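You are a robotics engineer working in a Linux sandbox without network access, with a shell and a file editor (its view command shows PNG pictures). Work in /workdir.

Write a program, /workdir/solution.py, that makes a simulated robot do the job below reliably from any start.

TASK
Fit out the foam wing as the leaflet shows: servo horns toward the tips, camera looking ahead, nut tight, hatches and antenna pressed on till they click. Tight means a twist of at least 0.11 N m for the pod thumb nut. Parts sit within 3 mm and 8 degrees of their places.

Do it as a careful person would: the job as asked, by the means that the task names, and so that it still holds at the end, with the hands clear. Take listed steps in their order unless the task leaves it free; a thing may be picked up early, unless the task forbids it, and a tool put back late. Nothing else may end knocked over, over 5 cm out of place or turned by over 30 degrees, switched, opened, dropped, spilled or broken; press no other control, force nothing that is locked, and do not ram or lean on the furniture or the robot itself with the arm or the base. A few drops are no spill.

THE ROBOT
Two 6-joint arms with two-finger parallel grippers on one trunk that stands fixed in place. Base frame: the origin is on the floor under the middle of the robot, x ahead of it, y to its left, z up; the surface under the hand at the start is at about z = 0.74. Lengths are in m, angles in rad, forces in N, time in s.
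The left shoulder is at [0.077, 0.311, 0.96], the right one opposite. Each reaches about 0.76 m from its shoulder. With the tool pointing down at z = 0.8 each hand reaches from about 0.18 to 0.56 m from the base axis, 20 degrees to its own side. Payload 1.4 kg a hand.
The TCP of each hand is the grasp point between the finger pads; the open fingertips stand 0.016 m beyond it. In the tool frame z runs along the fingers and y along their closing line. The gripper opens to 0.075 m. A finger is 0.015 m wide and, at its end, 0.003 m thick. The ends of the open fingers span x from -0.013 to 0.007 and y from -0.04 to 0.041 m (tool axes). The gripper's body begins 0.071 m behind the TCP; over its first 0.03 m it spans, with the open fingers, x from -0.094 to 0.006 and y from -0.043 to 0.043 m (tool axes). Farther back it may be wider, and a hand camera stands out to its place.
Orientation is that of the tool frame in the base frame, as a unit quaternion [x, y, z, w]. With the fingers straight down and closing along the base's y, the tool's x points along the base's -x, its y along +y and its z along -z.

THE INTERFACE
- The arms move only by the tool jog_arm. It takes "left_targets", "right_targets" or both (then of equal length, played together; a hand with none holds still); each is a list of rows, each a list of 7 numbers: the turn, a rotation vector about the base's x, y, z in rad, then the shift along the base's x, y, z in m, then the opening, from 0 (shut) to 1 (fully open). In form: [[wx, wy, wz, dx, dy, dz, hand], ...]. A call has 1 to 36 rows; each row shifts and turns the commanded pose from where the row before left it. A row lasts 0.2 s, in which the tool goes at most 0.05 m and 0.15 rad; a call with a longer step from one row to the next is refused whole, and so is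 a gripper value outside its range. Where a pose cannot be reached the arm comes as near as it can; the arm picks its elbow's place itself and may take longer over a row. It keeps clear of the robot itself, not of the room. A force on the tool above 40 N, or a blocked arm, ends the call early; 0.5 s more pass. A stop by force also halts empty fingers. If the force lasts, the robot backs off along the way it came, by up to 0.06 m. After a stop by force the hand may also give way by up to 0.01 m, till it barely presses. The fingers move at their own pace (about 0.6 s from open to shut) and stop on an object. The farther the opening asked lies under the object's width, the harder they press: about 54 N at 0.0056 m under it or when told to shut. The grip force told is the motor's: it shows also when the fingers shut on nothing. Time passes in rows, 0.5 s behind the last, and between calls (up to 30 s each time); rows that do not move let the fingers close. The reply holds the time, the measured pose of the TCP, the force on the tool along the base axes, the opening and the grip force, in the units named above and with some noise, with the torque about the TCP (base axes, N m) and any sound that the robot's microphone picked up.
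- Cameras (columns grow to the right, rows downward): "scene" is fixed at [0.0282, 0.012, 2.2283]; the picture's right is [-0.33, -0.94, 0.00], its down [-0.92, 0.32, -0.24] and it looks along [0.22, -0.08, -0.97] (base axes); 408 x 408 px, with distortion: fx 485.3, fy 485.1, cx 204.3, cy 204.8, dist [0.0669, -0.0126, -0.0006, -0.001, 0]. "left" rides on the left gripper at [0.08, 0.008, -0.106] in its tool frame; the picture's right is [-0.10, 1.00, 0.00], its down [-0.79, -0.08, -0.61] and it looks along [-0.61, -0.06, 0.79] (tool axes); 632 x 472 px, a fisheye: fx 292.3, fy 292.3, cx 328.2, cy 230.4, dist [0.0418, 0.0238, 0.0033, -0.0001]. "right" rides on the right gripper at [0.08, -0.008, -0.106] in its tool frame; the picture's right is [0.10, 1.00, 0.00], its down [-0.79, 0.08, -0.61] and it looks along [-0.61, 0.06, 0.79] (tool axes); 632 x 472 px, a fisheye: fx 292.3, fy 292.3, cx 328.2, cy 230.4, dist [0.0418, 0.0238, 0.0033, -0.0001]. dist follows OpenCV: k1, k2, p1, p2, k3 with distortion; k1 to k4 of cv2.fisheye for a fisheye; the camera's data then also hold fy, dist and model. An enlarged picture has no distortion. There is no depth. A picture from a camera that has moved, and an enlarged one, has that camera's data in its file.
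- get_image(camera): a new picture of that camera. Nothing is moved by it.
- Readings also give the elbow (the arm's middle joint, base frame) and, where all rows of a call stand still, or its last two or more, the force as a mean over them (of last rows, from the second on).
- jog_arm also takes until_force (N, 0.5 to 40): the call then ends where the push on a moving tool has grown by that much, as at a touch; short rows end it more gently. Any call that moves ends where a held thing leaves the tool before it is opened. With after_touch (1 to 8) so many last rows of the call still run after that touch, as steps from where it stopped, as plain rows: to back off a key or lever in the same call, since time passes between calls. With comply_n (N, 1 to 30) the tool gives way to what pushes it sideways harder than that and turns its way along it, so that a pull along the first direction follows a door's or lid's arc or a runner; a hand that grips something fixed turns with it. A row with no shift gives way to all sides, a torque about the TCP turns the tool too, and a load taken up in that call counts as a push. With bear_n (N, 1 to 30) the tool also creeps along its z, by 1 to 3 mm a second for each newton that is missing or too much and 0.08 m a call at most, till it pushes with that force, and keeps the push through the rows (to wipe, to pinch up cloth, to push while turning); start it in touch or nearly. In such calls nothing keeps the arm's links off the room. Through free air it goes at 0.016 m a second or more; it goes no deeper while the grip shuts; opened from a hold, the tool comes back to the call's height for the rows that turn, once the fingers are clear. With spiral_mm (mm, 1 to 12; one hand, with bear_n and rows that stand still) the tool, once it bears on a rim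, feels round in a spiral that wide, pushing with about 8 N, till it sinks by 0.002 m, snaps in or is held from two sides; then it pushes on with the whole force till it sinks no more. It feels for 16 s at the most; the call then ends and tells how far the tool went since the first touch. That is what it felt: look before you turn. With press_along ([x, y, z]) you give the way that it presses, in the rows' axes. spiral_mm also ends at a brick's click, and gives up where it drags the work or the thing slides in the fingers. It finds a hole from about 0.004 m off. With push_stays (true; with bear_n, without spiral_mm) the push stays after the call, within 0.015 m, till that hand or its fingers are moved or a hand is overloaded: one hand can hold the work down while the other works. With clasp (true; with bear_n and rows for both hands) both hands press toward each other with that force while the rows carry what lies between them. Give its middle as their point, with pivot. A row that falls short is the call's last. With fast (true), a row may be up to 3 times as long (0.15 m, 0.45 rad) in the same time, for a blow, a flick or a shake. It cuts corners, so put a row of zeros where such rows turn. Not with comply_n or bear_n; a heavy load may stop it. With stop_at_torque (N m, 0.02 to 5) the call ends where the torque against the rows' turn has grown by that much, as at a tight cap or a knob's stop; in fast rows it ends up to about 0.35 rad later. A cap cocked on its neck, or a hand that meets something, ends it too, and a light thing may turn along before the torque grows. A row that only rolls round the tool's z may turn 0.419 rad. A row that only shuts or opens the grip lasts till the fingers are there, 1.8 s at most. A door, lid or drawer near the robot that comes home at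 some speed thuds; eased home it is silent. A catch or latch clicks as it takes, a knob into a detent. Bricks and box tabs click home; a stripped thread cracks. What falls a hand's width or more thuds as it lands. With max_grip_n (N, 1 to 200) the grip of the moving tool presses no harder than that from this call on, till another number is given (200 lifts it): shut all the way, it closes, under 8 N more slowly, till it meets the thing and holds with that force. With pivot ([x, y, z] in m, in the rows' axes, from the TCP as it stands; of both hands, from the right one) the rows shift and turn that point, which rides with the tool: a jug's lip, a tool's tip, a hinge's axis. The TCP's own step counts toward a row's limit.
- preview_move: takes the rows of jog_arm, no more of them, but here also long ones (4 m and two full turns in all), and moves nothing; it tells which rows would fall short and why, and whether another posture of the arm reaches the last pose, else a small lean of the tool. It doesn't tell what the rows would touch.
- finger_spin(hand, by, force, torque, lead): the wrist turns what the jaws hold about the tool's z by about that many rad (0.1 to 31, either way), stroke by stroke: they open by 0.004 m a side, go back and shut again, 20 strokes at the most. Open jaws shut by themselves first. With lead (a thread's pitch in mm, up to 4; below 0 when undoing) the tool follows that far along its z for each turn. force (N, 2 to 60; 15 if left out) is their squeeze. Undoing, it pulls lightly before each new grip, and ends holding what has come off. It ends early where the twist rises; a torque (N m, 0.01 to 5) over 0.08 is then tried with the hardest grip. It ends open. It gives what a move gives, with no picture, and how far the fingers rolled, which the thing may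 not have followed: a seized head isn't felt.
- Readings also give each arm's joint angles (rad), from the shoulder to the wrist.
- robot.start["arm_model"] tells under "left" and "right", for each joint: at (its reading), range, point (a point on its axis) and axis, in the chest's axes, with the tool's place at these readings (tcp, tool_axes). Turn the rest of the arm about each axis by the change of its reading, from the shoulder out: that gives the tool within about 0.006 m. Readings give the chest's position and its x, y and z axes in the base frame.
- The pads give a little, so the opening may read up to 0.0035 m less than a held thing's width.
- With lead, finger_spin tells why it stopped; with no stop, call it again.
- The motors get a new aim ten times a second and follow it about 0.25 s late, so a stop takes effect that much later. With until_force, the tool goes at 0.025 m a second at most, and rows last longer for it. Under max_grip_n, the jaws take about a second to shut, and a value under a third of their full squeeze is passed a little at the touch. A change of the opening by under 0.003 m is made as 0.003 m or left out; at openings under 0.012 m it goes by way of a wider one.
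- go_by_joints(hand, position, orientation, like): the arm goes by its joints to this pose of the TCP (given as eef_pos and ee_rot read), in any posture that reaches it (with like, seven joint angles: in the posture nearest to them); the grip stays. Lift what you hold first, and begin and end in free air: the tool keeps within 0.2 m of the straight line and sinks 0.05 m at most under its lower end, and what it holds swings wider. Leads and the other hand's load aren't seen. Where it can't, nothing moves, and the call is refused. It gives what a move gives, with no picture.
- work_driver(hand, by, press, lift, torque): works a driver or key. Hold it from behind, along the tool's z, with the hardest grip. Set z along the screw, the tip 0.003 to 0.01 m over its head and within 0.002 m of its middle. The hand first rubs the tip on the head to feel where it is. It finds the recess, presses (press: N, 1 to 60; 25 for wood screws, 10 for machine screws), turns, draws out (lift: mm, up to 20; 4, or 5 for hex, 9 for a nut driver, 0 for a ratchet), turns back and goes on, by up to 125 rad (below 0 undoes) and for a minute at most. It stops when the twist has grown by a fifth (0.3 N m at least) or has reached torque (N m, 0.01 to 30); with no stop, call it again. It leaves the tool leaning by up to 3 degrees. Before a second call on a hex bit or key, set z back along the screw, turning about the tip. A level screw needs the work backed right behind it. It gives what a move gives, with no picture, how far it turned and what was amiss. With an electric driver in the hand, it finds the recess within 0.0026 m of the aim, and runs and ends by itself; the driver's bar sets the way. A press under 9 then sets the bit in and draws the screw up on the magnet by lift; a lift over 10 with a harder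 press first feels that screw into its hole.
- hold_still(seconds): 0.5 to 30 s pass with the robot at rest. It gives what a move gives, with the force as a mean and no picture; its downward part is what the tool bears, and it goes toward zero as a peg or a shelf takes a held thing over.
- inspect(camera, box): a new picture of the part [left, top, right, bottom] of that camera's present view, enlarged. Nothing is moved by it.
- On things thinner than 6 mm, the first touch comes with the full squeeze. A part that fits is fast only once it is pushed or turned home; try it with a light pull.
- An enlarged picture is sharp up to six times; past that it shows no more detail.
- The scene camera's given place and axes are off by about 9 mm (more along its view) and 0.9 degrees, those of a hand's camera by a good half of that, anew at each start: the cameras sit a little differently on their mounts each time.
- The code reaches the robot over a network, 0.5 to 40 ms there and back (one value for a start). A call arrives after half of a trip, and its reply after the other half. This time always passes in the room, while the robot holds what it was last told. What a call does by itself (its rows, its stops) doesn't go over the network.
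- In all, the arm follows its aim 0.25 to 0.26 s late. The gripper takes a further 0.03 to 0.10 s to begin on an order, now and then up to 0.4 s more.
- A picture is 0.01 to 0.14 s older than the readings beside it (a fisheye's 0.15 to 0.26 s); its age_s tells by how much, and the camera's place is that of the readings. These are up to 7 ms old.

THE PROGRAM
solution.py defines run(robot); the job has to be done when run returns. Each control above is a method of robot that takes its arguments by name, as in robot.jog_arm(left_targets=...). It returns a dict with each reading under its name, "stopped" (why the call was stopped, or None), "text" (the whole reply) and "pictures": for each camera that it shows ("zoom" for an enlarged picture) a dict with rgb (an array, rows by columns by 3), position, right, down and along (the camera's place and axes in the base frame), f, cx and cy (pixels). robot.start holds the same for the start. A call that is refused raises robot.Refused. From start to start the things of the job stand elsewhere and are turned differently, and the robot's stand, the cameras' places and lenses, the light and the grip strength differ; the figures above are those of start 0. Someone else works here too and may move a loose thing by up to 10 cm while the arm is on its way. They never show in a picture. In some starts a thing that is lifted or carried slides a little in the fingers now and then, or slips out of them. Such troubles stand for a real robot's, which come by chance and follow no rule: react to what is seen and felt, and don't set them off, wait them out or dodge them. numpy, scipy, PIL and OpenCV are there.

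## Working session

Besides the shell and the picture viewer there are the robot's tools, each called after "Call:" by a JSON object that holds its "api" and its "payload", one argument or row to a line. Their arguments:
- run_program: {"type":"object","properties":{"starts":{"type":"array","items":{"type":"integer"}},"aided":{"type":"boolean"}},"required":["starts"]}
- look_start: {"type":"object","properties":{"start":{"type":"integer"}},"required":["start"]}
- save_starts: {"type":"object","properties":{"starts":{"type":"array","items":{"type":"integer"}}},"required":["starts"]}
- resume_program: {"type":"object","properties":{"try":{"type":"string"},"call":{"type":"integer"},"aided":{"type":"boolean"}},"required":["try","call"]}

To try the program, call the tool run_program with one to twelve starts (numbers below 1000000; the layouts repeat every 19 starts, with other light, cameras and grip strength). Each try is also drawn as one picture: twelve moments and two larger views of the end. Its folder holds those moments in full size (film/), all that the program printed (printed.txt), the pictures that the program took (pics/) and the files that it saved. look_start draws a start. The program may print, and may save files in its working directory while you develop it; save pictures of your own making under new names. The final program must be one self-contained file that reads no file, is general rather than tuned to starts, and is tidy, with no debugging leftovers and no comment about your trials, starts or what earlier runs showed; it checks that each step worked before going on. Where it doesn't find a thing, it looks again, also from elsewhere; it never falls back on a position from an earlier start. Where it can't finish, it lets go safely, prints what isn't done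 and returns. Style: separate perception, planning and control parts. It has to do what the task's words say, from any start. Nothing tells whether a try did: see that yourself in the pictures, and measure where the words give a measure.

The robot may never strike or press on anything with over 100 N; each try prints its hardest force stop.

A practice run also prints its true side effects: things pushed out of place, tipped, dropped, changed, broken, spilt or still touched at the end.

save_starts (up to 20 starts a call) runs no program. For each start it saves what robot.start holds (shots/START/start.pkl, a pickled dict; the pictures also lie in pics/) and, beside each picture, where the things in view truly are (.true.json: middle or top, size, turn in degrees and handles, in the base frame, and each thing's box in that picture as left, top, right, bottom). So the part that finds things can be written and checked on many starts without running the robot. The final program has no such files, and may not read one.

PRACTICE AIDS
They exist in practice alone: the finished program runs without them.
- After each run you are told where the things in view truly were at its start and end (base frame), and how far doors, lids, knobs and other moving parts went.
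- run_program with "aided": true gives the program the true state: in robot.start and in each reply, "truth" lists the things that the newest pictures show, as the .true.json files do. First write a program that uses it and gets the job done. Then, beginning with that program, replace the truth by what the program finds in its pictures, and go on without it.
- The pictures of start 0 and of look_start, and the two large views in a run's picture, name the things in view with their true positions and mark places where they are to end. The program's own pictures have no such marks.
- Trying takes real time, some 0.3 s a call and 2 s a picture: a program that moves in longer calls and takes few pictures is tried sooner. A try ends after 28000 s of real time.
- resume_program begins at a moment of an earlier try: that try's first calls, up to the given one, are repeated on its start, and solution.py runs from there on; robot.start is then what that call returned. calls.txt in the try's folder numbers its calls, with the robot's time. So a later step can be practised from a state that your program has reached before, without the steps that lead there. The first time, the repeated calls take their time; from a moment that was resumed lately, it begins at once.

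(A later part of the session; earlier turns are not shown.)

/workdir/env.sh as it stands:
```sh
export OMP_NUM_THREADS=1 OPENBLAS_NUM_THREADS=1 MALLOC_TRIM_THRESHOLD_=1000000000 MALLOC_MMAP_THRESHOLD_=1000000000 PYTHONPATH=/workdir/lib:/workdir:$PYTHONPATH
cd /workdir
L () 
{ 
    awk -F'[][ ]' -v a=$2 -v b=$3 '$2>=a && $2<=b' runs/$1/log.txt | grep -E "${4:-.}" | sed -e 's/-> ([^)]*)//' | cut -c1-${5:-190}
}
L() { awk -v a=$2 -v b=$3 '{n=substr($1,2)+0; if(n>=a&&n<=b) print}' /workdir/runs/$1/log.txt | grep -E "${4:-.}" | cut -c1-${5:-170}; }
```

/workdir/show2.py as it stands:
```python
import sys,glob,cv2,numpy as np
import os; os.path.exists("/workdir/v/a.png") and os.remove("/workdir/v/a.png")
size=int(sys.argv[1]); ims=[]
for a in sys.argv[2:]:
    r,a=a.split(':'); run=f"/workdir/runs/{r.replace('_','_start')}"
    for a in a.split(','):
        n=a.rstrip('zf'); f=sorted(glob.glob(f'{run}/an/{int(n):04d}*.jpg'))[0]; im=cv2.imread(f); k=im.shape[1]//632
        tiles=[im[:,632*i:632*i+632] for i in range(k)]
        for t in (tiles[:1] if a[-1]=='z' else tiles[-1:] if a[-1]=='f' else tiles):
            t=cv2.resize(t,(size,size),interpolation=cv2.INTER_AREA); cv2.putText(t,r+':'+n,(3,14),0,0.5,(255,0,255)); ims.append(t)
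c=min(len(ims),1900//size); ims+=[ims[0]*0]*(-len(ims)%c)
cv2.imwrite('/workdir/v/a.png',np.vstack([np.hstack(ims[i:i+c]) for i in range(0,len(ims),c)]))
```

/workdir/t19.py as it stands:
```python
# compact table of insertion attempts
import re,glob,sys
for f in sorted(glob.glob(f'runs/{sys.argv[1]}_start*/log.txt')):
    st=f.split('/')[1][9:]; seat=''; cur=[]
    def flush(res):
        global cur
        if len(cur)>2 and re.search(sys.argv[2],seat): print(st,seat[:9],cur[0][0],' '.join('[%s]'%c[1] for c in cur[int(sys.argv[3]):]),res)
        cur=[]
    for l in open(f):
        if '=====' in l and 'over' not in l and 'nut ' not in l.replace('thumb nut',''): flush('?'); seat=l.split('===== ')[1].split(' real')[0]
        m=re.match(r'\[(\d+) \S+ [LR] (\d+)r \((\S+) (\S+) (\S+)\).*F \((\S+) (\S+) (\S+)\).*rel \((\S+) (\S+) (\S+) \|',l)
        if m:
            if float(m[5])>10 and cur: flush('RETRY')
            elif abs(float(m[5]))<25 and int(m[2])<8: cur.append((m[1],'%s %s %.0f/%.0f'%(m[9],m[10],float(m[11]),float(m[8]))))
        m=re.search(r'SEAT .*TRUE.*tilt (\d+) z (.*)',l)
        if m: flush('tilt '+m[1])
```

```bash
cd /workdir; source env.sh
python3 t19.py 031 'spar|fin' 1 | cut -c1-200; python3 t19.py '02[6-9]' 'spar|fin' 1 | cut -c1-200; L 031_start11 28 66 'rel|SEAT|plan' 200 | sed -e 's/look . wing ([^)]*)//' -e 's/-> ([^)]*)//'
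```

```text
11 spar 63 [-3.4 -3.6 19/1] [-1.8 -3.3 16/0] [3.0 3.0 17/0] [4.8 3.3 15/2] [4.7 3.4 13/3] [4.6 3.8 13/4] tilt 0
11 right fin 781 [-3.1 -2.1 22/0] [-2.5 -3.4 20/2] [2.6 -3.4 20/1] [5.5 -4.9 19/3] [8.4 -4.5 18/7] [11.7 -6.3 16/12] RETRY
11 right fin 792 [1.6 1.8 40/-0] [3.1 0.7 28/0] [3.9 1.5 23/-1] [4.6 0.8 21/0] [-0.0 -1.6 20/0] [-0.1 -0.5 18/1] [-2.7 -2.3 -1/1] tilt 4
11 left fin 823 [-2.7 -0.9 28/0] [-4.2 -2.7 22/0] [-3.4 -2.6 20/1] [0.9 0.5 20/3] [1.6 0.2 18/7] [1.9 -0.9 17/19] [2.7 -1.0 17/27] RETRY
11 left fin 837 [1.8 -0.7 43/-0] [3.2 1.7 27/0] [3.3 4.1 21/1] [5.7 1.7 20/-1] [5.4 -0.7 19/4] [3.3 -1.2 18/8] [3.7 -1.1 18/15] [4.2 -0.7 17/26] RETRY
11 left fin 858 [2.2 -0.6 44/1] [-4.2 -1.0 27/0] [-4.0 -2.3 22/0] [-3.0 -2.2 21/5] [-2.0 -0.1 21/4] [-1.8 -1.5 19/9] [-1.0 -0.4 18/20] [-0.6 -0.4 16/30] RETRY
11 left fin 879 [3.4 0.1 46/-0] [-5.4 2.3 25/-1] [-3.8 1.8 22/1] [-2.6 1.8 20/5] [-2.4 0.4 20/6] [-1.9 0.0 19/8] [-1.2 -0.3 18/18] [-0.2 0.5 16/30] RETRY
11 left fin 900 [2.1 0.4 43/1] [2.9 -1.0 25/0] [4.0 -2.4 24/1] [5.3 -2.7 20/2] [5.3 -0.8 19/2] [4.9 -0.9 17/4] [5.2 -0.4 18/16] [5.7 -1.5 17/24] RETRY
11 left fin 921 [0.0 -0.5 41/0] [-1.2 -0.8 29/-1] [-3.4 -2.0 22/-0] [-2.6 -1.1 20/0] [-1.2 0.7 15/3] [1.3 0.3 12/0] [2.0 1.1 2/1] [2.3 0.4 0/1] tilt 0
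13 spar 28 [-2.6 -5.7 19/0] [-1.1 -3.3 15/-1] [1.7 0.7 15/0] [2.5 2.7 12/-1] [2.4 3.4 11/0] tilt 5
13 right fin 933 [-6.1 -2.1 20/-1] [-3.2 -2.0 20/0] [2.2 1.6 15/0] [2.0 1.9 14/-0] [3.3 2.0 -0/1] tilt 0
13 left fin 954 [-3.6 -1.7 28/-0] [-3.2 -0.4 23/0] [-3.5 -1.8 19/0] [-2.9 0.7 16/1] [-2.7 -0.8 17/3] [1.0 -1.0 12/9] [10.9 -1.6 -0/8] tilt 7
6 spar 47 [-2.6 -3.7 20/0] [-0.6 -2.2 17/0] [1.0 -0.3 12/-0] [0.9 0.7 12/0] [1.9 0.7 11/2] tilt 0
6 right fin 730 [-3.2 -1.7 22/1] [-4.2 -3.6 20/-0] [4.1 -1.4 19/1] [4.9 -1.6 18/1] [9.1 -1.6 17/1] [10.6 -1.8 17/4] RETRY
6 right fin 743 [5.0 0.8 34/1] [4.5 1.0 24/-0] [3.8 1.4 20/1] [-0.5 -0.1 13/-0] [-4.7 -1.3 16/0] [-4.4 -1.1 8/1] tilt 2
7 spar 35 [-2.3 -4.8 20/-0] [-1.2 -4.5 18/0] [0.8 1.9 12/-0] [1.8 2.5 12/1] [2.2 3.2 11/1] tilt 0
7 right fin 666 [-0.8 -1.2 21/0] [-0.4 1.6 13/-1] [-0.0 1.5 14/-0] [1.3 0.9 1/1] [1.4 0.7 1/1] tilt 4
7 left fin 686 [-4.7 -1.8 30/0] [-4.9 -1.7 22/1] [-3.0 -3.1 20/-0] [0.0 -1.0 19/2] [0.5 -1.2 18/5] [1.7 -1.8 16/15] [2.8 -2.7 15/22] RETRY
7 left fin 700 [0.7 -0.8 44/-1] [2.8 0.6 25/0] [4.3 3.0 23/-0] [5.7 3.1 20/-0] [4.9 -0.9 19/2] [-2.1 -1.7 11/1] [-2.4 -2.4 2/1] [-1.9 -1.3 -1/1] tilt 0
15 right fin 59 [-5.9 -1.3 18/2] [-4.2 -1.5 18/1] [3.0 0.4 12/-0] [3.2 2.5 4/-1] [3.7 2.5 0/-1] tilt 0
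15 left fin 98 [-3.8 -2.4 26/1] [-3.3 -2.7 19/-0] [-3.0 -1.6 17/0] [-1.4 0.5 14/1] [1.4 2.7 8/0] [2.1 2.3 4/0] [1.1 2.7 -3/0] tilt 0
8 right fin 68 [-2.9 -3.9 26/0] [-3.9 -0.9 19/0] [-3.7 -1.4 14/1] [2.0 1.4 14/-0] [1.3 1.6 10/-0] [1.8 1.8 1/-1] tilt 4
4 right fin 194 [-2.9 -1.1 28/0] [-3.8 -2.1 22/0] [-3.4 -2.2 20/1] [-1.7 -0.6 20/2] [1.3 0.9 11/-0] [3.1 2.3 -0/1] tilt 0
4 right fin 225 [-4.1 -2.9 22/0] [-3.2 -2.0 19/1] [3.3 1.8 15/1] [3.3 2.2 13/-1] [5.9 1.6 4/1] [4.0 1.3 -2/-0] tilt 2
4 left fin 248 [-2.2 0.5 31/0] [-4.9 -4.1 21/-0] [-3.3 -3.7 20/2] [-1.2 -0.9 19/2] [2.3 1.1 16/2] [4.1 2.3 -1/3] tilt 0
8 right fin 43 [-2.3 -2.5 29/0] [-4.2 -2.0 22/1] [-3.3 -1.9 20/0] [-2.0 -0.6 19/2] [1.1 2.9 8/0] [2.7 1.9 3/-0] [2.4 1.3 -1/1] tilt 0
8 right fin 75 [-4.3 -1.3 22/0] [-2.4 -1.6 19/0] [2.2 0.8 14/1] [4.1 1.7 15/1] [4.7 0.8 -0/1] tilt 0
8 left fin 100 [-1.3 -3.5 30/-0] [-3.2 -1.9 22/-0] [-3.6 -1.7 20/0] [-2.2 -0.2 18/2] [1.2 3.7 8/0] [2.8 2.9 2/1] [2.2 2.5 -1/-1] tilt 0
[50 102s] plan 1.0s spar spar 2.4 right tilt 0 head 2 open 14 short 0.0 > right tilt 0 head 90 open 12 short 13.5 tip (0.0 -1.0 5.6) w 5.0
[60 121s] R 13r (57.9 291.5 3.4)  F (-1.0 -1.1 -1.0) w3.9  rel (2.4 -0.7 43.2 | 0.5 -0.0 -0.1)  
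[62 121s]  load 0.81 (-0.1 0.8 -0.1 | 0.7 0.5 0.2) rel (2.5 -4.2 38.2 | -1.5 -1.1 -0.0) TRUE (24.0 -4.0 55.0) yaw -180 tilt 1 z [47, 64]
[63 124s] R 4r (-4.0 0.8 -12.1)  F (-1.1 -1.7 -1.0) w3.9  rel (-2.6 -5.0 25.3 | -3.0 -0.1 0.3)  
[65 124s]  load 0.85 (0.1 -0.9 0.2 | -2.7 -0.4 -0.1) rel (-1.6 -5.8 24.8 | -2.5 2.6 0.2) TRUE (21.0 -5.0 42.0) yaw -180 tilt 3 z [31, 53]
[66 126s] R 3r (-1.4 2.0 -4.8)  F (-0.1 -0.3 0.9) w3.9  rel (-3.4 -3.6 18.8 | -3.2 0.3 -0.4)  
```

```bash
cd /workdir; source env.sh; L 031_start11 808 932 'look.*load|watch|plan|NOTE' 200 | cut -c1-185 | sed -e 's/ load \(0...\) ([^)]*)/ \1/'; cat /tmp/t17.out
```

```text
[814 1365s] plan 0.1s left fin left fin 1.4 left tilt 15 head -1 open 13 short 0.0 > left tilt 15 head -2 open 12 short 0.0 tip (18.9 0.0 61.4) w 4.0
[825 1378s] look L wing (0.7 0.5 -0.5 | 0.0 0.3 0.1) 0.80 rel (1.4 0.9 42.1 | -0.4 0.0 0.1) TRUE (86.9 204.1 84.0) yaw 0 tilt 0 z [45, 123]
[828 1380s] look L wing (-0.2 0.5 0.1 | 0.1 -0.1 0.1) 0.76 rel (-2.8 -0.3 28.3 | 0.4 2.7 0.2) TRUE (84.0 202.0 70.0) yaw 0 tilt 3 z [30, 111]
[839 1392s] look L wing (-0.4 -0.9 0.0 | -0.0 0.0 -0.2) 0.80 rel (3.5 0.1 50.7 | 0.4 -0.5 0.2) TRUE (87.0 202.1 93.0) yaw 0 tilt 1 z [54, 132]
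[842 1394s] look L wing (-0.0 -0.5 -0.2 | 0.0 -0.0 -0.0) 0.80 rel (1.7 -1.2 43.2 | 0.1 -0.6 -0.1) TRUE (86.0 201.1 86.0) yaw 0 tilt 0 z [47, 125]
[845 1399s] watch True (-0.3 0.0 -0.7 | 0.0 0.0 -0.0)
[849 1408s] look L wing (0.6 1.8 0.2 | -0.0 0.0 0.0) 0.81 rel (3.5 3.4 27.3 | 0.1 -2.3 0.1) TRUE (85.9 206.1 70.0) yaw 0 tilt 2 z [29, 110]
[860 1420s] look L wing (0.1 0.4 -0.0 | -0.0 -0.0 0.2) 0.80 rel (5.2 -2.0 51.8 | -0.3 -0.4 0.1) TRUE (89.0 201.2 94.0) yaw 0 tilt 0 z [55, 133]
[863 1421s] look L wing (-0.3 -0.4 -0.0 | 0.0 0.0 -0.1) 0.80 rel (1.9 -1.0 43.5 | -0.3 -0.4 -0.0) TRUE (86.0 202.1 86.0) yaw 0 tilt 0 z [47, 125]
[866 1428s] watch True (0.3 0.0 -0.8 | 0.0 0.1 -0.0)
[870 1435s] look L wing (0.6 1.3 0.2 | 0.0 -0.0 0.2) 0.79 rel (-3.0 0.3 27.2 | 0.1 2.5 0.1) TRUE (83.0 202.9 69.0) yaw 0 tilt 3 z [28, 110]
[881 1446s] look L wing (-0.5 -1.0 -0.1 | -0.0 0.0 -0.1) 0.80 rel (0.1 -0.4 48.7 | 0.0 -0.6 0.4) TRUE (84.0 202.0 91.0) yaw 1 tilt 0 z [52, 130]
[884 1448s] look L wing (-0.1 -0.1 0.1 | 0.0 0.0 -0.1) 0.80 rel (3.4 0.0 46.5 | 0.1 -1.2 -0.3) TRUE (87.0 202.1 89.0) yaw 0 tilt 0 z [50, 128]
[887 1454s] watch True (0.2 0.0 -0.4 | 0.0 0.5 0.0)
[891 1461s] look L wing (-0.1 -0.3 -0.2 | 0.0 -0.0 0.0) 0.82 rel (-4.7 2.1 24.9 | 0.3 2.6 0.1) TRUE (81.9 203.9 67.0) yaw 0 tilt 4 z [26, 108]
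[902 1473s] look L wing (0.2 1.6 -0.1 | -0.0 0.0 0.2) 0.80 rel (1.6 -0.1 50.6 | -0.0 -0.9 0.3) TRUE (86.0 203.1 93.0) yaw 1 tilt 0 z [54, 132]
[905 1475s] look L wing (-0.2 -0.6 0.3 | 0.1 -0.0 -0.0) 0.80 rel (2.0 -0.1 43.4 | -0.2 -0.6 0.3) TRUE (86.0 202.1 85.0) yaw 0 tilt 1 z [46, 124]
[908 1481s] watch True (-0.0 0.0 -0.4 | 0.0 0.6 -0.0)
[912 1488s] look L wing (0.3 0.9 -0.0 | -0.0 0.1 0.1) 0.80 rel (3.5 -0.1 24.6 | -0.0 -2.8 0.1) TRUE (86.0 202.1 67.0) yaw 0 tilt 2 z [27, 107]
[923 1499s] look L wing (-0.3 -1.0 -0.1 | -0.0 0.0 -0.2) 0.80 rel (6.1 -1.0 50.0 | 0.1 -0.3 -0.2) TRUE (91.0 201.2 92.0) yaw 0 tilt 1 z [53, 132]
[923 1499s] NOTE the fin does not go in
[926 1502s] look L wing (-0.4 0.1 0.7 | -0.1 -0.3 -0.0) 0.82  
[931 1509s] plan 0.3s left fin left fin 3.5 left tilt 45 head 0 open 13 short 0.0 > left tilt 45 head -2 open 12 short 0.0 tip (22.6 0.0 59.1) w 4.0
178
Counter({'tail hatch': 32, 'video transmitter': 31, 'motor pod': 17, 'camera': 17, 'right servo': 13, 'nose hatch': 9, 'left fin': 9, 'right fin': 8, 'left servo': 7, 'motor driver': 7, 'satellite receiver': 7, 'radio receiver': 6, 'autopilot': 6, 'battery': 5, 'spar': 4})
```

```bash
cd /workdir; source env.sh; for s in 7 13 6 11; do f=runs/031_start$s/log.txt; a=$(grep -n "===== over antenna" $f | head -1 | cut -d: -f1); echo "## $s"; sed -n "$((a-1)),$((a+22))p" $f | grep -E "rel|SEAT|heard|watch" | sed -e 's/-> ([^)]*)//' -e 's/look . wing ([^)]*)//' -e 's/^\[\([0-9]*\) [0-9]*s\]/\1/' -e "s/{'until_force': \([0-9]*\)}.*\(heard: [a-z]*\)/U\1 \2/" | cut -c1-150 | head -9; done; grep -h "plan.*antenna" runs/031_start*/log.txt | cut -c1-170
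```

```text
## 7
579  load 0.63 (1.2 -0.1 -0.0 | 0.2 -0.0 -0.1) rel (-3.3 -0.7 31.3 | -0.9 1.0 0.5) not in truth
580 R 4r (2.7 0.1 -14.3)  F (-0.1 0.3 1.2) w16.1  rel (1.9 0.2 19.4 | -0.1 -0.4 0.3)  
582  load 0.60 (0.2 -0.0 -0.3 | -0.0 -0.0 0.0) rel (1.5 0.4 20.0 | -0.1 -0.5 0.4) not in truth
583 R 3r (-1.4 -0.5 -8.0)  F (-1.0 -0.1 0.2) w16.1  rel (-0.1 -0.1 12.5 | -0.1 -0.5 0.4)  
585  load 0.46 (0.1 -0.1 -0.2 | -0.1 -0.1 0.0) rel (0.0 -0.1 12.8 | 0.0 -0.5 0.4) not in truth
586 R 3r (0.0 0.1 -3.3)  F (-0.5 -0.8 0.7) w16.1  rel (0.3 -0.1 10.3 | 0.0 -0.5 0.4)  
587 R 3r (-0.3 0.1 -4.3)  F (0.7 0.6 -0.6) w16.1  rel (-0.2 -0.2 5.5 | 0.0 -0.5 0.4)  
588 R 19r (0.0 0.0 -95.0)  F (-0.5 0.1 1.6) w16.1  rel (-2.3 -0.1 4.1 | 0.5 0.5 0.2) U27 heard: snap stopped in row 10 (right hand): the force on the 
592 SEAT antenna True out 1.3 0.53 (0.1 -0.4 1.2 | -0.1 0.3 0.1) not in truth
## 13
880  load 0.67 (0.9 -0.1 0.6 | -0.7 -0.1 -0.1) rel (1.1 0.5 31.2 | -0.2 -0.1 0.2) not in truth
881 R 4r (-1.0 -0.4 -14.4)  F (-0.1 -0.1 -0.9) w16.2  rel (-0.5 1.0 20.9 | 0.0 -0.2 0.3)  
883  load 0.56 (-0.1 0.0 0.1 | 0.0 0.0 0.0) rel (-0.4 0.3 21.0 | -0.0 -0.2 0.2) not in truth
884 R 3r (0.5 -0.3 -9.1)  F (-0.5 0.2 0.3) w16.2  rel (1.4 0.2 12.1 | -0.0 -0.3 0.1)  
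886  load 0.51 (-0.2 0.0 0.3 | -0.0 0.1 0.0) rel (1.2 0.8 11.7 | 0.0 -0.2 0.2) not in truth
887 R 3r (-1.2 -0.8 -2.3)  F (-0.4 -0.4 0.1) w16.2  rel (-1.1 -0.2 8.2 | -0.1 -0.1 0.3)  
888 R 3r (1.1 0.1 -2.3)  F (-1.1 -1.2 0.7) w16.2  rel (-0.5 -0.7 5.6 | -0.2 0.0 0.2)  
889 R 19r (0.0 0.0 -95.0)  F (-0.6 0.1 5.1) w16.2  rel (-2.7 0.1 1.0 | 0.3 0.6 0.4) U27 heard: snap stopped in row 10 (right hand): the force on the t
893 SEAT antenna True out 0.3 0.56 (-0.6 -0.6 0.2 | -0.2 0.4 -0.0) not in truth
## 6
524  load 0.65 (1.1 -0.1 -1.2 | -1.3 -0.2 -0.0) rel (-0.9 3.2 33.6 | 0.2 0.1 0.5) not in truth
525 R 4r (1.2 -3.1 -16.7)  F (-0.3 0.1 0.4) w16.1  rel (1.1 0.8 20.0 | 0.4 -0.1 0.2)  
527  load 0.60 (0.4 0.0 -0.7 | 0.2 -0.1 -0.0) rel (0.8 0.2 20.8 | 0.2 -0.2 0.3) not in truth
528 R 3r (-0.8 -0.3 -8.9)  F (-0.1 0.7 3.3) w16.1  rel (0.7 -0.6 11.6 | 0.3 -0.2 0.3)  
530  load 0.47 (0.3 -0.0 -0.4 | 0.1 -0.2 0.1) rel (0.5 -1.1 11.7 | 0.2 -0.3 0.2) not in truth
531 R 3r (-0.6 1.0 -2.3)  F (0.3 0.3 3.6) w16.1  rel (0.3 -0.5 11.7 | 0.2 -0.4 0.3)  
532 R 3r (-0.3 0.5 -5.8)  F (0.0 -0.1 3.7) w16.1  rel (-0.1 0.5 10.0 | 0.2 -0.4 0.3)  
533 R 19r (0.0 0.0 -95.0)  F (0.5 0.0 0.0) w16.1  rel (-0.9 1.1 11.9 | 1.3 0.4 0.3) {'until_force': 27} stopped in row 11 (right hand): the force on t
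535  load 0.46 (0.3 -0.1 -0.5 | 0.5 0.9 -0.0) rel (-1.7 -0.3 13.2 | 0.8 1.5 0.2) not in truth
## 11
580  load 0.66 (0.6 -0.1 0.9 | -0.1 0.0 -0.0) rel (10.6 10.4 29.4 | -0.4 -0.2 0.6) not in truth
581 R 4r (-10.1 -11.0 -12.5)  F (0.7 -0.1 0.3) w16.0  rel (0.2 -0.5 14.5 | -0.7 -0.0 0.5)  
583  load 0.48 (0.3 -0.1 -0.5 | -0.1 -0.0 -0.0) rel (-0.5 -0.2 15.0 | -0.6 0.0 0.6) not in truth
584 R 3r (0.5 -0.2 -3.1)  F (0.3 0.1 -0.1) w16.0  rel (-0.9 -1.5 11.7 | -0.4 0.1 0.6)  
586  load 0.48 (0.3 -0.0 -0.4 | 0.1 -0.1 0.0) rel (-1.1 -1.7 12.1 | -0.5 -0.0 0.6) not in truth
587 R 3r (1.1 1.7 -2.6)  F (-0.5 0.0 0.1) w16.1  rel (1.2 -0.1 11.5 | -0.3 -0.2 0.6)  
588 R 3r (-1.2 0.1 -5.5)  F (0.4 0.6 2.9) w16.1  rel (2.6 1.2 10.3 | 0.1 -0.8 0.4)  
589 R 19r (0.0 0.0 -95.0)  F (0.7 -0.1 2.7) w16.2  rel (11.9 1.4 6.2 | 1.4 -1.5 0.1) {'until_force': 27} stopped in row 14 (right hand): the force on 
591  load 0.60 (-2.6 -0.2 -0.1 | 2.8 41.0 -1.0) rel (-10.8 -2.9 17.8 | -1.5 40.0 1.6) not in truth
[548 810s] plan 5.4s antenna table 4.8 right tilt 40 head 104 open 27 short 0.0 > right tilt 45 head 45 open 22 short 0.0 tip (1.8 0.0 33.5) w 17.6
[568 848s] plan 0.2s antenna antenna 0.3 right tilt 0 head 30 open 27 short 0.0 > right tilt 0 head 3 open 22 short 0.0 tip (-1.0 0.0 27.2) w 17.6
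[606 904s] plan 0.2s antenna antenna 1.1 right tilt 0 head 0 open 27 short 0.0 > right tilt 0 head 32 open 22 short 0.0 tip (-1.0 0.0 27.2) w 17.6
[833 1266s] plan 10.0s antenna table 11.4 right tilt 6 head -132 open 54 short 0.0 > right tilt 6 head -11 open 49 short 0.0 tip (2.2 1.0 22.5) w 45.0
[849 1300s] plan 3.2s antenna table 4.9 right tilt 40 head 80 open 27 short 0.0 > right tilt 45 head 0 open 22 short 0.0 tip (1.8 0.0 33.5) w 17.6
[866 1325s] plan 0.2s antenna antenna 0.3 right tilt 0 head 0 open 27 short 0.0 > right tilt 0 head -3 open 22 short 0.0 tip (-1.0 0.0 27.2) w 17.6
[491 762s] plan 5.8s antenna table 4.9 right tilt 40 head -47 open 27 short 0.0 > right tilt 45 head 90 open 22 short 0.0 tip (-3.2 0.0 34.9) w 17.6
[511 808s] plan 0.1s antenna antenna 0.3 right tilt 0 head 45 open 27 short 0.0 > right tilt 0 head 3 open 22 short 0.0 tip (-1.0 0.0 27.2) w 17.6
[537 793s] plan 5.1s antenna table 4.9 right tilt 40 head -16 open 27 short 0.0 > right tilt 45 head 45 open 22 short 0.0 tip (-3.2 0.0 34.9) w 17.6
[549 814s] plan 3.4s antenna table 5.0 right tilt 25 head -76 open 27 short 0.0 > right tilt 60 head 0 open 22 short 0.0 tip (3.7 0.0 33.5) w 17.6
[565 844s] plan 0.1s antenna antenna 0.3 right tilt 0 head 0 open 27 short 0.0 > right tilt 0 head 1 open 22 short 0.0 tip (-1.0 0.0 27.2) w 17.6
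```

```bash
cd /workdir; source env.sh; sed -n 288,340p src/i_plan.py; grep -n "NAMES" lib/*.py | head -3; L 031_start6 692 728 'look.*load|watch|plan|NOTE|locate|SEAT' 220 | cut -c1-200; grep -h -i -o '"name": "[^"]*"' shots/0/pics/*.true.json | sort -u | tr '\n' ' '
```

```text
        family = Grasps(inv(part.frame)[None], np.zeros(1), width)
        costs, holds = Site(self, part.bearer, part.kind, [family], frame, obstacles, False, seat, -0.5).rate(0)
        return costs[0], holds[0]

    def corner_for(self, hold, seat, corner):
        """The corner of a seat to dip into: the given one, unless the arm cannot lean that way."""
        def margin(corner):
            aim, lean = way_in(seat, corner)[-1]
            tool = leaned(hold.frame[:3, 3], self.scene.wing, np.r_[aim - hold.short * Z, lean]) @ hold.tool
            return min(self.calibration.margin(hold.hand, tool), 0.1)

        return max(corner * np.array([(1, 1), (-1, -1), (1, -1), (-1, 1)]), key=margin)

    def widest(self, part, hold):
        """How wide the fingers can open to leave a part."""
        sweep, kinematics = raised(hold.tool, RAISES, way_out(hold.tool)), self.calibration.kinematics[hold.hand]
        openings = np.minimum(hold.opening + np.array([18, 10, 4, 0]), FULL_OPENING)
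        rooms = [self.obstacles(part).room_for_arm(kinematics, sweep, opening, 4).min() for opening in openings]
        return next(opening for opening, room in zip(openings, rooms) if room > min(2.5, rooms[-1] - 0.3))

    def put_aside(self, part, width):
        """A hold with which a part, as it is now held, can be set down somewhere; or None."""
        obstacles = self.obstacles()
        stops = self.table_stops(part, obstacles, 3) + ([] if part.taken_from is None else [(part.taken_from, 0.6)])
        for spot, angle in itertools.product(self.free_spots(part, obstacles, 3), range(0, 360, 45)):
            frame = turn(Z, angle * DEG) @ DOWNWARD @ part.frame        # on a corner, to fall over as it will
            lowest = min(apply(frame, part.kind.shape.corners)[:, 2].min(), -TIP)
            stops.append((shift(*(spot - apply(frame, part.kind.centre))[:2], spot[2] - lowest) @ frame, 3))
        choices = [self.leaving(part, width, frame, obstacles) + (extra,) for frame, extra in stops]
        return min(choices, key=lambda choice: choice[0] + 3 * choice[2], default=(0, None))[1]

    def table_stops(self, part, obstacles, count):
        """Poses in which a part can be set down, each with a cost."""
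        kind = part.kind
        stops = [(kind.resting(down, angle * DEG, *spot), 0 if down[2] < -0.99 else 0.5, spot[2])
                 for spot in self.free_spots(part, obstacles, count) for down in kind.rests[part.name == "fin":]
                 for angle in np.arange(0, 360 / (kind.turns if abs(down[2]) > 0.99 else 1), 22.5)]
        return [(frame, cost) for frame, cost, floor in stops
                if obstacles.room(apply(frame, kind.shape.skin) * (1, 1, 0) + (floor + 6) * Z, 0, 5) > 4.9]

    def free_spots(self, part, obstacles, count):
        """Free places between the trays where both arms reach well, and places in the trays.  What
        could roll off the table is kept in a tray."""
        corners = np.vstack([apply(frame, TRAY.corners) for _, frame in self.scene.trays()])
        hull = ConvexHull(corners[:, :2]).equations
        spots = table_grid(TABLE + 0.0, 15).reshape(-1, 3)
        spots = spots[(spots[:, :2] @ hull[:, :2].T + hull[:, 2]).max(1) < 8]
        bases = [kinematics.base for kinematics in self.calibration.kinematics.values()]
        reach = np.max([np.linalg.norm(spots - base, axis=1) for base in bases], 0)
        areas = [] if part.kind.topples else [(spots[np.argsort(reach + 3 * np.maximum(270 - spots[:, 0], 0))], count)]
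        for _, frame in self.scene.trays():
            spots = apply(frame, np.array(list(itertools.product(range(-105, 106, 15), range(-45, 46, 15), [TRAY_FLOOR]))))
            reach = np.min([np.linalg.norm(spots - base, axis=1) for base in bases], 0)
lib/cal.py:93:NAMES={'carbon spar':'spar','wing battery':'battery','radio receiver':'receiver','autopilot module':'autopilot','motor driver':'motor driver','wing camera':'camera','satellite receiver':'satellite','video transmitter':'transmitter','servo':'servo','wing fin':'fin','motor pod':'pod','nose hatch':'nose hatch','tail hatch':'tail hatch','pod thumb nut':'nut','stubby antenna':'antenna'}
lib/devrun.py:97:    c=[t for t in T if NAMES.get(t['name'])==kind]
lib/truthscene.py:27:        k=NAMES.get(t['name'])
[694 1231s] locate 2.2s fin True 0.43 (-10.2 0.1 1.4 | 0.0 -0.0 1.0) up 1.00 oriented True
[703 1244s] look L wing (-3.3 2.4 -9.9 | 0.7 0.2 -0.4) load 0.65 (-0.8 0.8 -0.0 | 0.8 0.1 -0.5) rel (-2.6 3.9 35.7 | -0.6 0.1 -1.2) TRUE (90.0 -199.0 77.0) yaw -1 tilt 0 z [38, 116]
[703 1244s] NOTE the fin cannot be put in as it is held
[706 1251s] look L NO WING (0.1 0.2 9.7 | -0.6 -0.2 -0.1) load 0.52 (-0.0 0.1 0.0 | -2.0 0.1 0.6)  
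[712 1259s] plan 1.2s right fin right fin 7.4 left tilt 75 head -1 open 13 short 0.0 > left tilt 75 head -1 open 12 short 10.1 tip (28.4 0.0 72.0) w 4.0
[712 1259s] plan 1.3s right fin right fin 6.5 left tilt 75 head -0 open 13 short 0.0 > left tilt 75 head -1 open 12 short 10.1 tip (28.4 0.0 72.0) w 4.0
[715 1262s] locate 1.8s fin False 0.52 (0.0 0.0 0.0 | 0.0 0.0 0.0) up 1.00 oriented True
[715 1262s] plan 1.8s right fin right fin 7.4 left tilt 75 head -1 open 13 short 0.0 > left tilt 75 head -1 open 12 short 10.1 tip (28.4 0.0 72.0) w 4.0
[715 1262s] plan 2.1s right fin table inf
[718 1273s] locate 2.3s fin True 0.50 (0.1 0.3 1.0 | -0.0 -0.0 0.0) up 1.00 oriented True
"name": "autopilot module" "name": "carbon spar" "name": "foam wing" "name": "motor driver" "name": "motor pod" "name": "nose hatch" "name": "radio receiver" "name": "satellite receiver" "name": "servo" "name": "tail hatch" "name": "video transmitter" "name": "wing battery" "name": "wing camera" "name": "wing fin" 
```

```bash
cd /workdir; source env.sh; grep -h -i -o '"name": "[^"]*anten[^"]*"' shots/*/pics/*.true.json | sort | uniq -c; L 031_start6 684 704 . 200 | cut -c1-200; L 031_start6 719 742 'look|watch|plan|NOTE|locate|SEAT' 220 | cut -c1-180; grep -h "plan.* fin" runs/031_start{7,11,13}/log.txt | cut -c1-170; python3 show2.py 600 031_6:694z,694f,703z,703f,718z,729z
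```

```text
[684 1202s] L 3r (0.0 0.1 44.9) -> (210.7 -16.8 821.7) F (0.3 -0.8 -0.4) w45.0    stops so far: 1, the hardest at 40 N
[686 1202s] look L wing (-0.6 0.4 -0.4 | -0.1 -0.0 -0.3)
[686 1202s] SEAT camera False out 0.0 0.00 (0.0 0.0 0.0 | 0.0 0.0 0.0) TRUE (-127.0 1.0 32.0) yaw 0 tilt 0 z [19, 46]
[687 1207s] L 14r (41.8 500.3 139.8) -> (267.5 507.6 957.7) F (-1.0 -0.1 -0.9) w45.0    stops so far: 1, the hardest at 40 N
[688 1214s] R 26r (-68.6 489.6 -60.5) -> (208.1 -24.1 900.2) F (0.5 -0.8 -1.1) w39.3    stops so far: 1, the hardest at 40 N
[690 1214s] look R wing (1.0 0.3 -4.4 | 0.2 0.3 -0.3)
[690 1214s] SEAT camera True out -0.4 0.54 (-0.3 0.6 -0.5 | 0.6 -0.1 -0.7) TRUE (-127.0 1.0 32.0) yaw 0 tilt 0 z [19, 46]
[690 1214s] ===== right fin real 2388s cpu 453s mem 251
[690 1214s] plan 3.3s right fin right fin 5.5 left tilt 60 head -1 open 13 short 0.0 > left tilt 60 head -2 open 12 short 0.0 tip (22.9 0.0 48.8) w 4.0
[690 1214s] plan 2.3s right fin right fin 5.5 left tilt 60 head -1 open 13 short 0.0 > left tilt 60 head -2 open 12 short 0.0 tip (22.9 0.0 48.8) w 4.0
[691 1228s] R 26r (66.6 -488.8 64.8) -> (262.7 -505.5 961.0) F (-2.3 2.0 -0.7) w39.3    stops so far: 1, the hardest at 40 N
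[692 1231s] L 11r (291.9 -245.5 -126.3) -> (552.4 244.2 849.0) F (-0.6 -1.0 0.1) w13.0    stops so far: 1, the hardest at 40 N
[694 1231s] look L NO WING (1.1 -2.0 3.5 | -0.2 0.1 -0.5)
[694 1231s] locate 2.2s fin True 0.43 (-10.2 0.1 1.4 | 0.0 -0.0 1.0) up 1.00 oriented True
[695 1235s] L 2r (8.2 4.5 -35.5) -> (560.2 246.2 814.6) F (-0.6 0.2 -0.1) w13.0    stops so far: 1, the hardest at 40 N
[696 1236s] L 2r (1.4 0.2 -7.9) -> (563.4 247.5 809.1) F (-0.8 0.2 0.1) w13.0    stops so far: 1, the hardest at 40 N
[697 1237s] L 3r (-1.8 -1.1 -8.3) -> (563.6 245.6 801.8) F (-1.2 0.0 -0.1) w13.0    stops so far: 1, the hardest at 40 N
[698 1238s] L 1r (-2.1 0.8 -1.0) -> (561.8 246.7 800.7) F (0.5 0.4 0.6) w13.0    stops so far: 1, the hardest at 40 N
[699 1238s] L 1r (0.0 0.0 0.0) -> (561.5 246.0 800.6) F (0.0 0.3 0.8) w3.1    stops so far: 1, the hardest at 40 N
[700 1240s] L 3r (-0.0 0.0 44.8) -> (559.1 246.6 839.7) F (-0.4 -0.2 -1.0) w3.1    stops so far: 1, the hardest at 40 N
[701 1244s] L 16r (-130.0 -463.2 6.3) -> (414.1 -221.0 844.7) F (-0.9 1.8 -0.5) w3.1  rel (0.6 0.7 44.8 | -0.4 -0.2 -0.3)  stops so far: 1, the hardest at 40 N
[703 1244s] look L wing (-3.3 2.4 -9.9 | 0.7 0.2 -0.4) load 0.65 (-0.8 0.8 -0.0 | 0.8 0.1 -0.5) rel (-2.6 3.9 35.7 | -0.6 0.1 -1.2) TRUE (90.0 -199.0 77.0) yaw -1 tilt 0 z [38, 116]
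[703 1244s] NOTE the fin cannot be put in as it is held
[704 1251s] L 16r (132.0 460.3 -10.5) -> (562.7 243.7 831.3) F (-0.1 0.2 2.0) w3.1    stops so far: 1, the hardest at 40 N
[729 1287s] look L wing (1.5 0.2 -9.9 | 0.7 0.2 0.1) load 0.80 (0.3 -0.2 0.0 | 0.1 -0.4 -0.2) rel (-2.2 -1.4 29.8 | 0.6 0.2 -0.6) TRUE (83.0 -204.0 72.0) yaw -1 tilt 1 z [33, 112]
[732 1290s] look L wing (-0.2 -0.1 0.0 | -0.1 0.1 0.0) load 0.81 (0.3 -0.0 -0.1 | -0.0 -0.2 -0.1) rel (-1.6 -0.4 29.1 | -0.3 2.4 0.6) TRUE (83.0 -202.0 71.0) yaw 1 tilt 3 z [30, 11
[742 1301s] look L wing (0.5 1.4 0.1 | -0.0 0.0 0.1) load 0.81 (0.1 0.0 -0.1 | 0.0 0.0 -0.0) rel (7.3 1.4 43.0 | 1.1 0.0 0.1) TRUE (92.0 -202.0 85.0) yaw 0 tilt 1 z [46, 124]
[649 991s] plan 1.0s right fin right fin 4.0 right tilt 60 head -0 open 13 short 0.0 > right tilt 60 head 1 open 12 short 0.0 tip (22.9 0.0 48.8) w 4.0
[649 991s] plan 2.6s right fin left fin 6.3 left tilt 15 head 0 open 13 short 0.0 > left tilt 15 head 1 open 12 short 0.0 tip (18.9 0.0 61.4) w 4.0
[676 1028s] plan 0.4s left fin left fin 1.3 left tilt 15 head 0 open 13 short 0.0 > left tilt 15 head 1 open 12 short 0.0 tip (18.9 0.0 61.4) w 4.0
[768 1305s] plan 0.5s right fin right fin 2.9 left tilt 45 head 0 open 13 short 0.0 > left tilt 45 head -2 open 12 short 0.0 tip (22.7 0.0 48.2) w 4.0
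[768 1305s] plan 0.1s right fin right fin 2.9 left tilt 45 head 2 open 13 short 0.0 > left tilt 45 head -2 open 12 short 0.0 tip (22.7 0.0 48.2) w 4.0
[814 1365s] plan 0.1s left fin left fin 1.4 left tilt 15 head -1 open 13 short 0.0 > left tilt 15 head -2 open 12 short 0.0 tip (18.9 0.0 61.4) w 4.0
[931 1509s] plan 0.3s left fin left fin 3.5 left tilt 45 head 0 open 13 short 0.0 > left tilt 45 head -2 open 12 short 0.0 tip (22.6 0.0 59.1) w 4.0
[920 1395s] plan 1.0s right fin right fin 4.0 right tilt 60 head -1 open 13 short 0.0 > right tilt 60 head -5 open 12 short 0.0 tip (25.5 0.0 47.3) w 4.0
[920 1395s] plan 2.0s right fin right fin 5.3 right tilt 60 head -1 open 13 short 0.0 > right tilt 60 head -5 open 12 short 0.0 tip (22.9 0.0 48.8) w 4.0
[944 1436s] plan 0.2s left fin left fin 1.3 left tilt 15 head -1 open 13 short 0.0 > left tilt 15 head -4 open 12 short 0.0 tip (18.9 0.0 61.4) w 4.0
```

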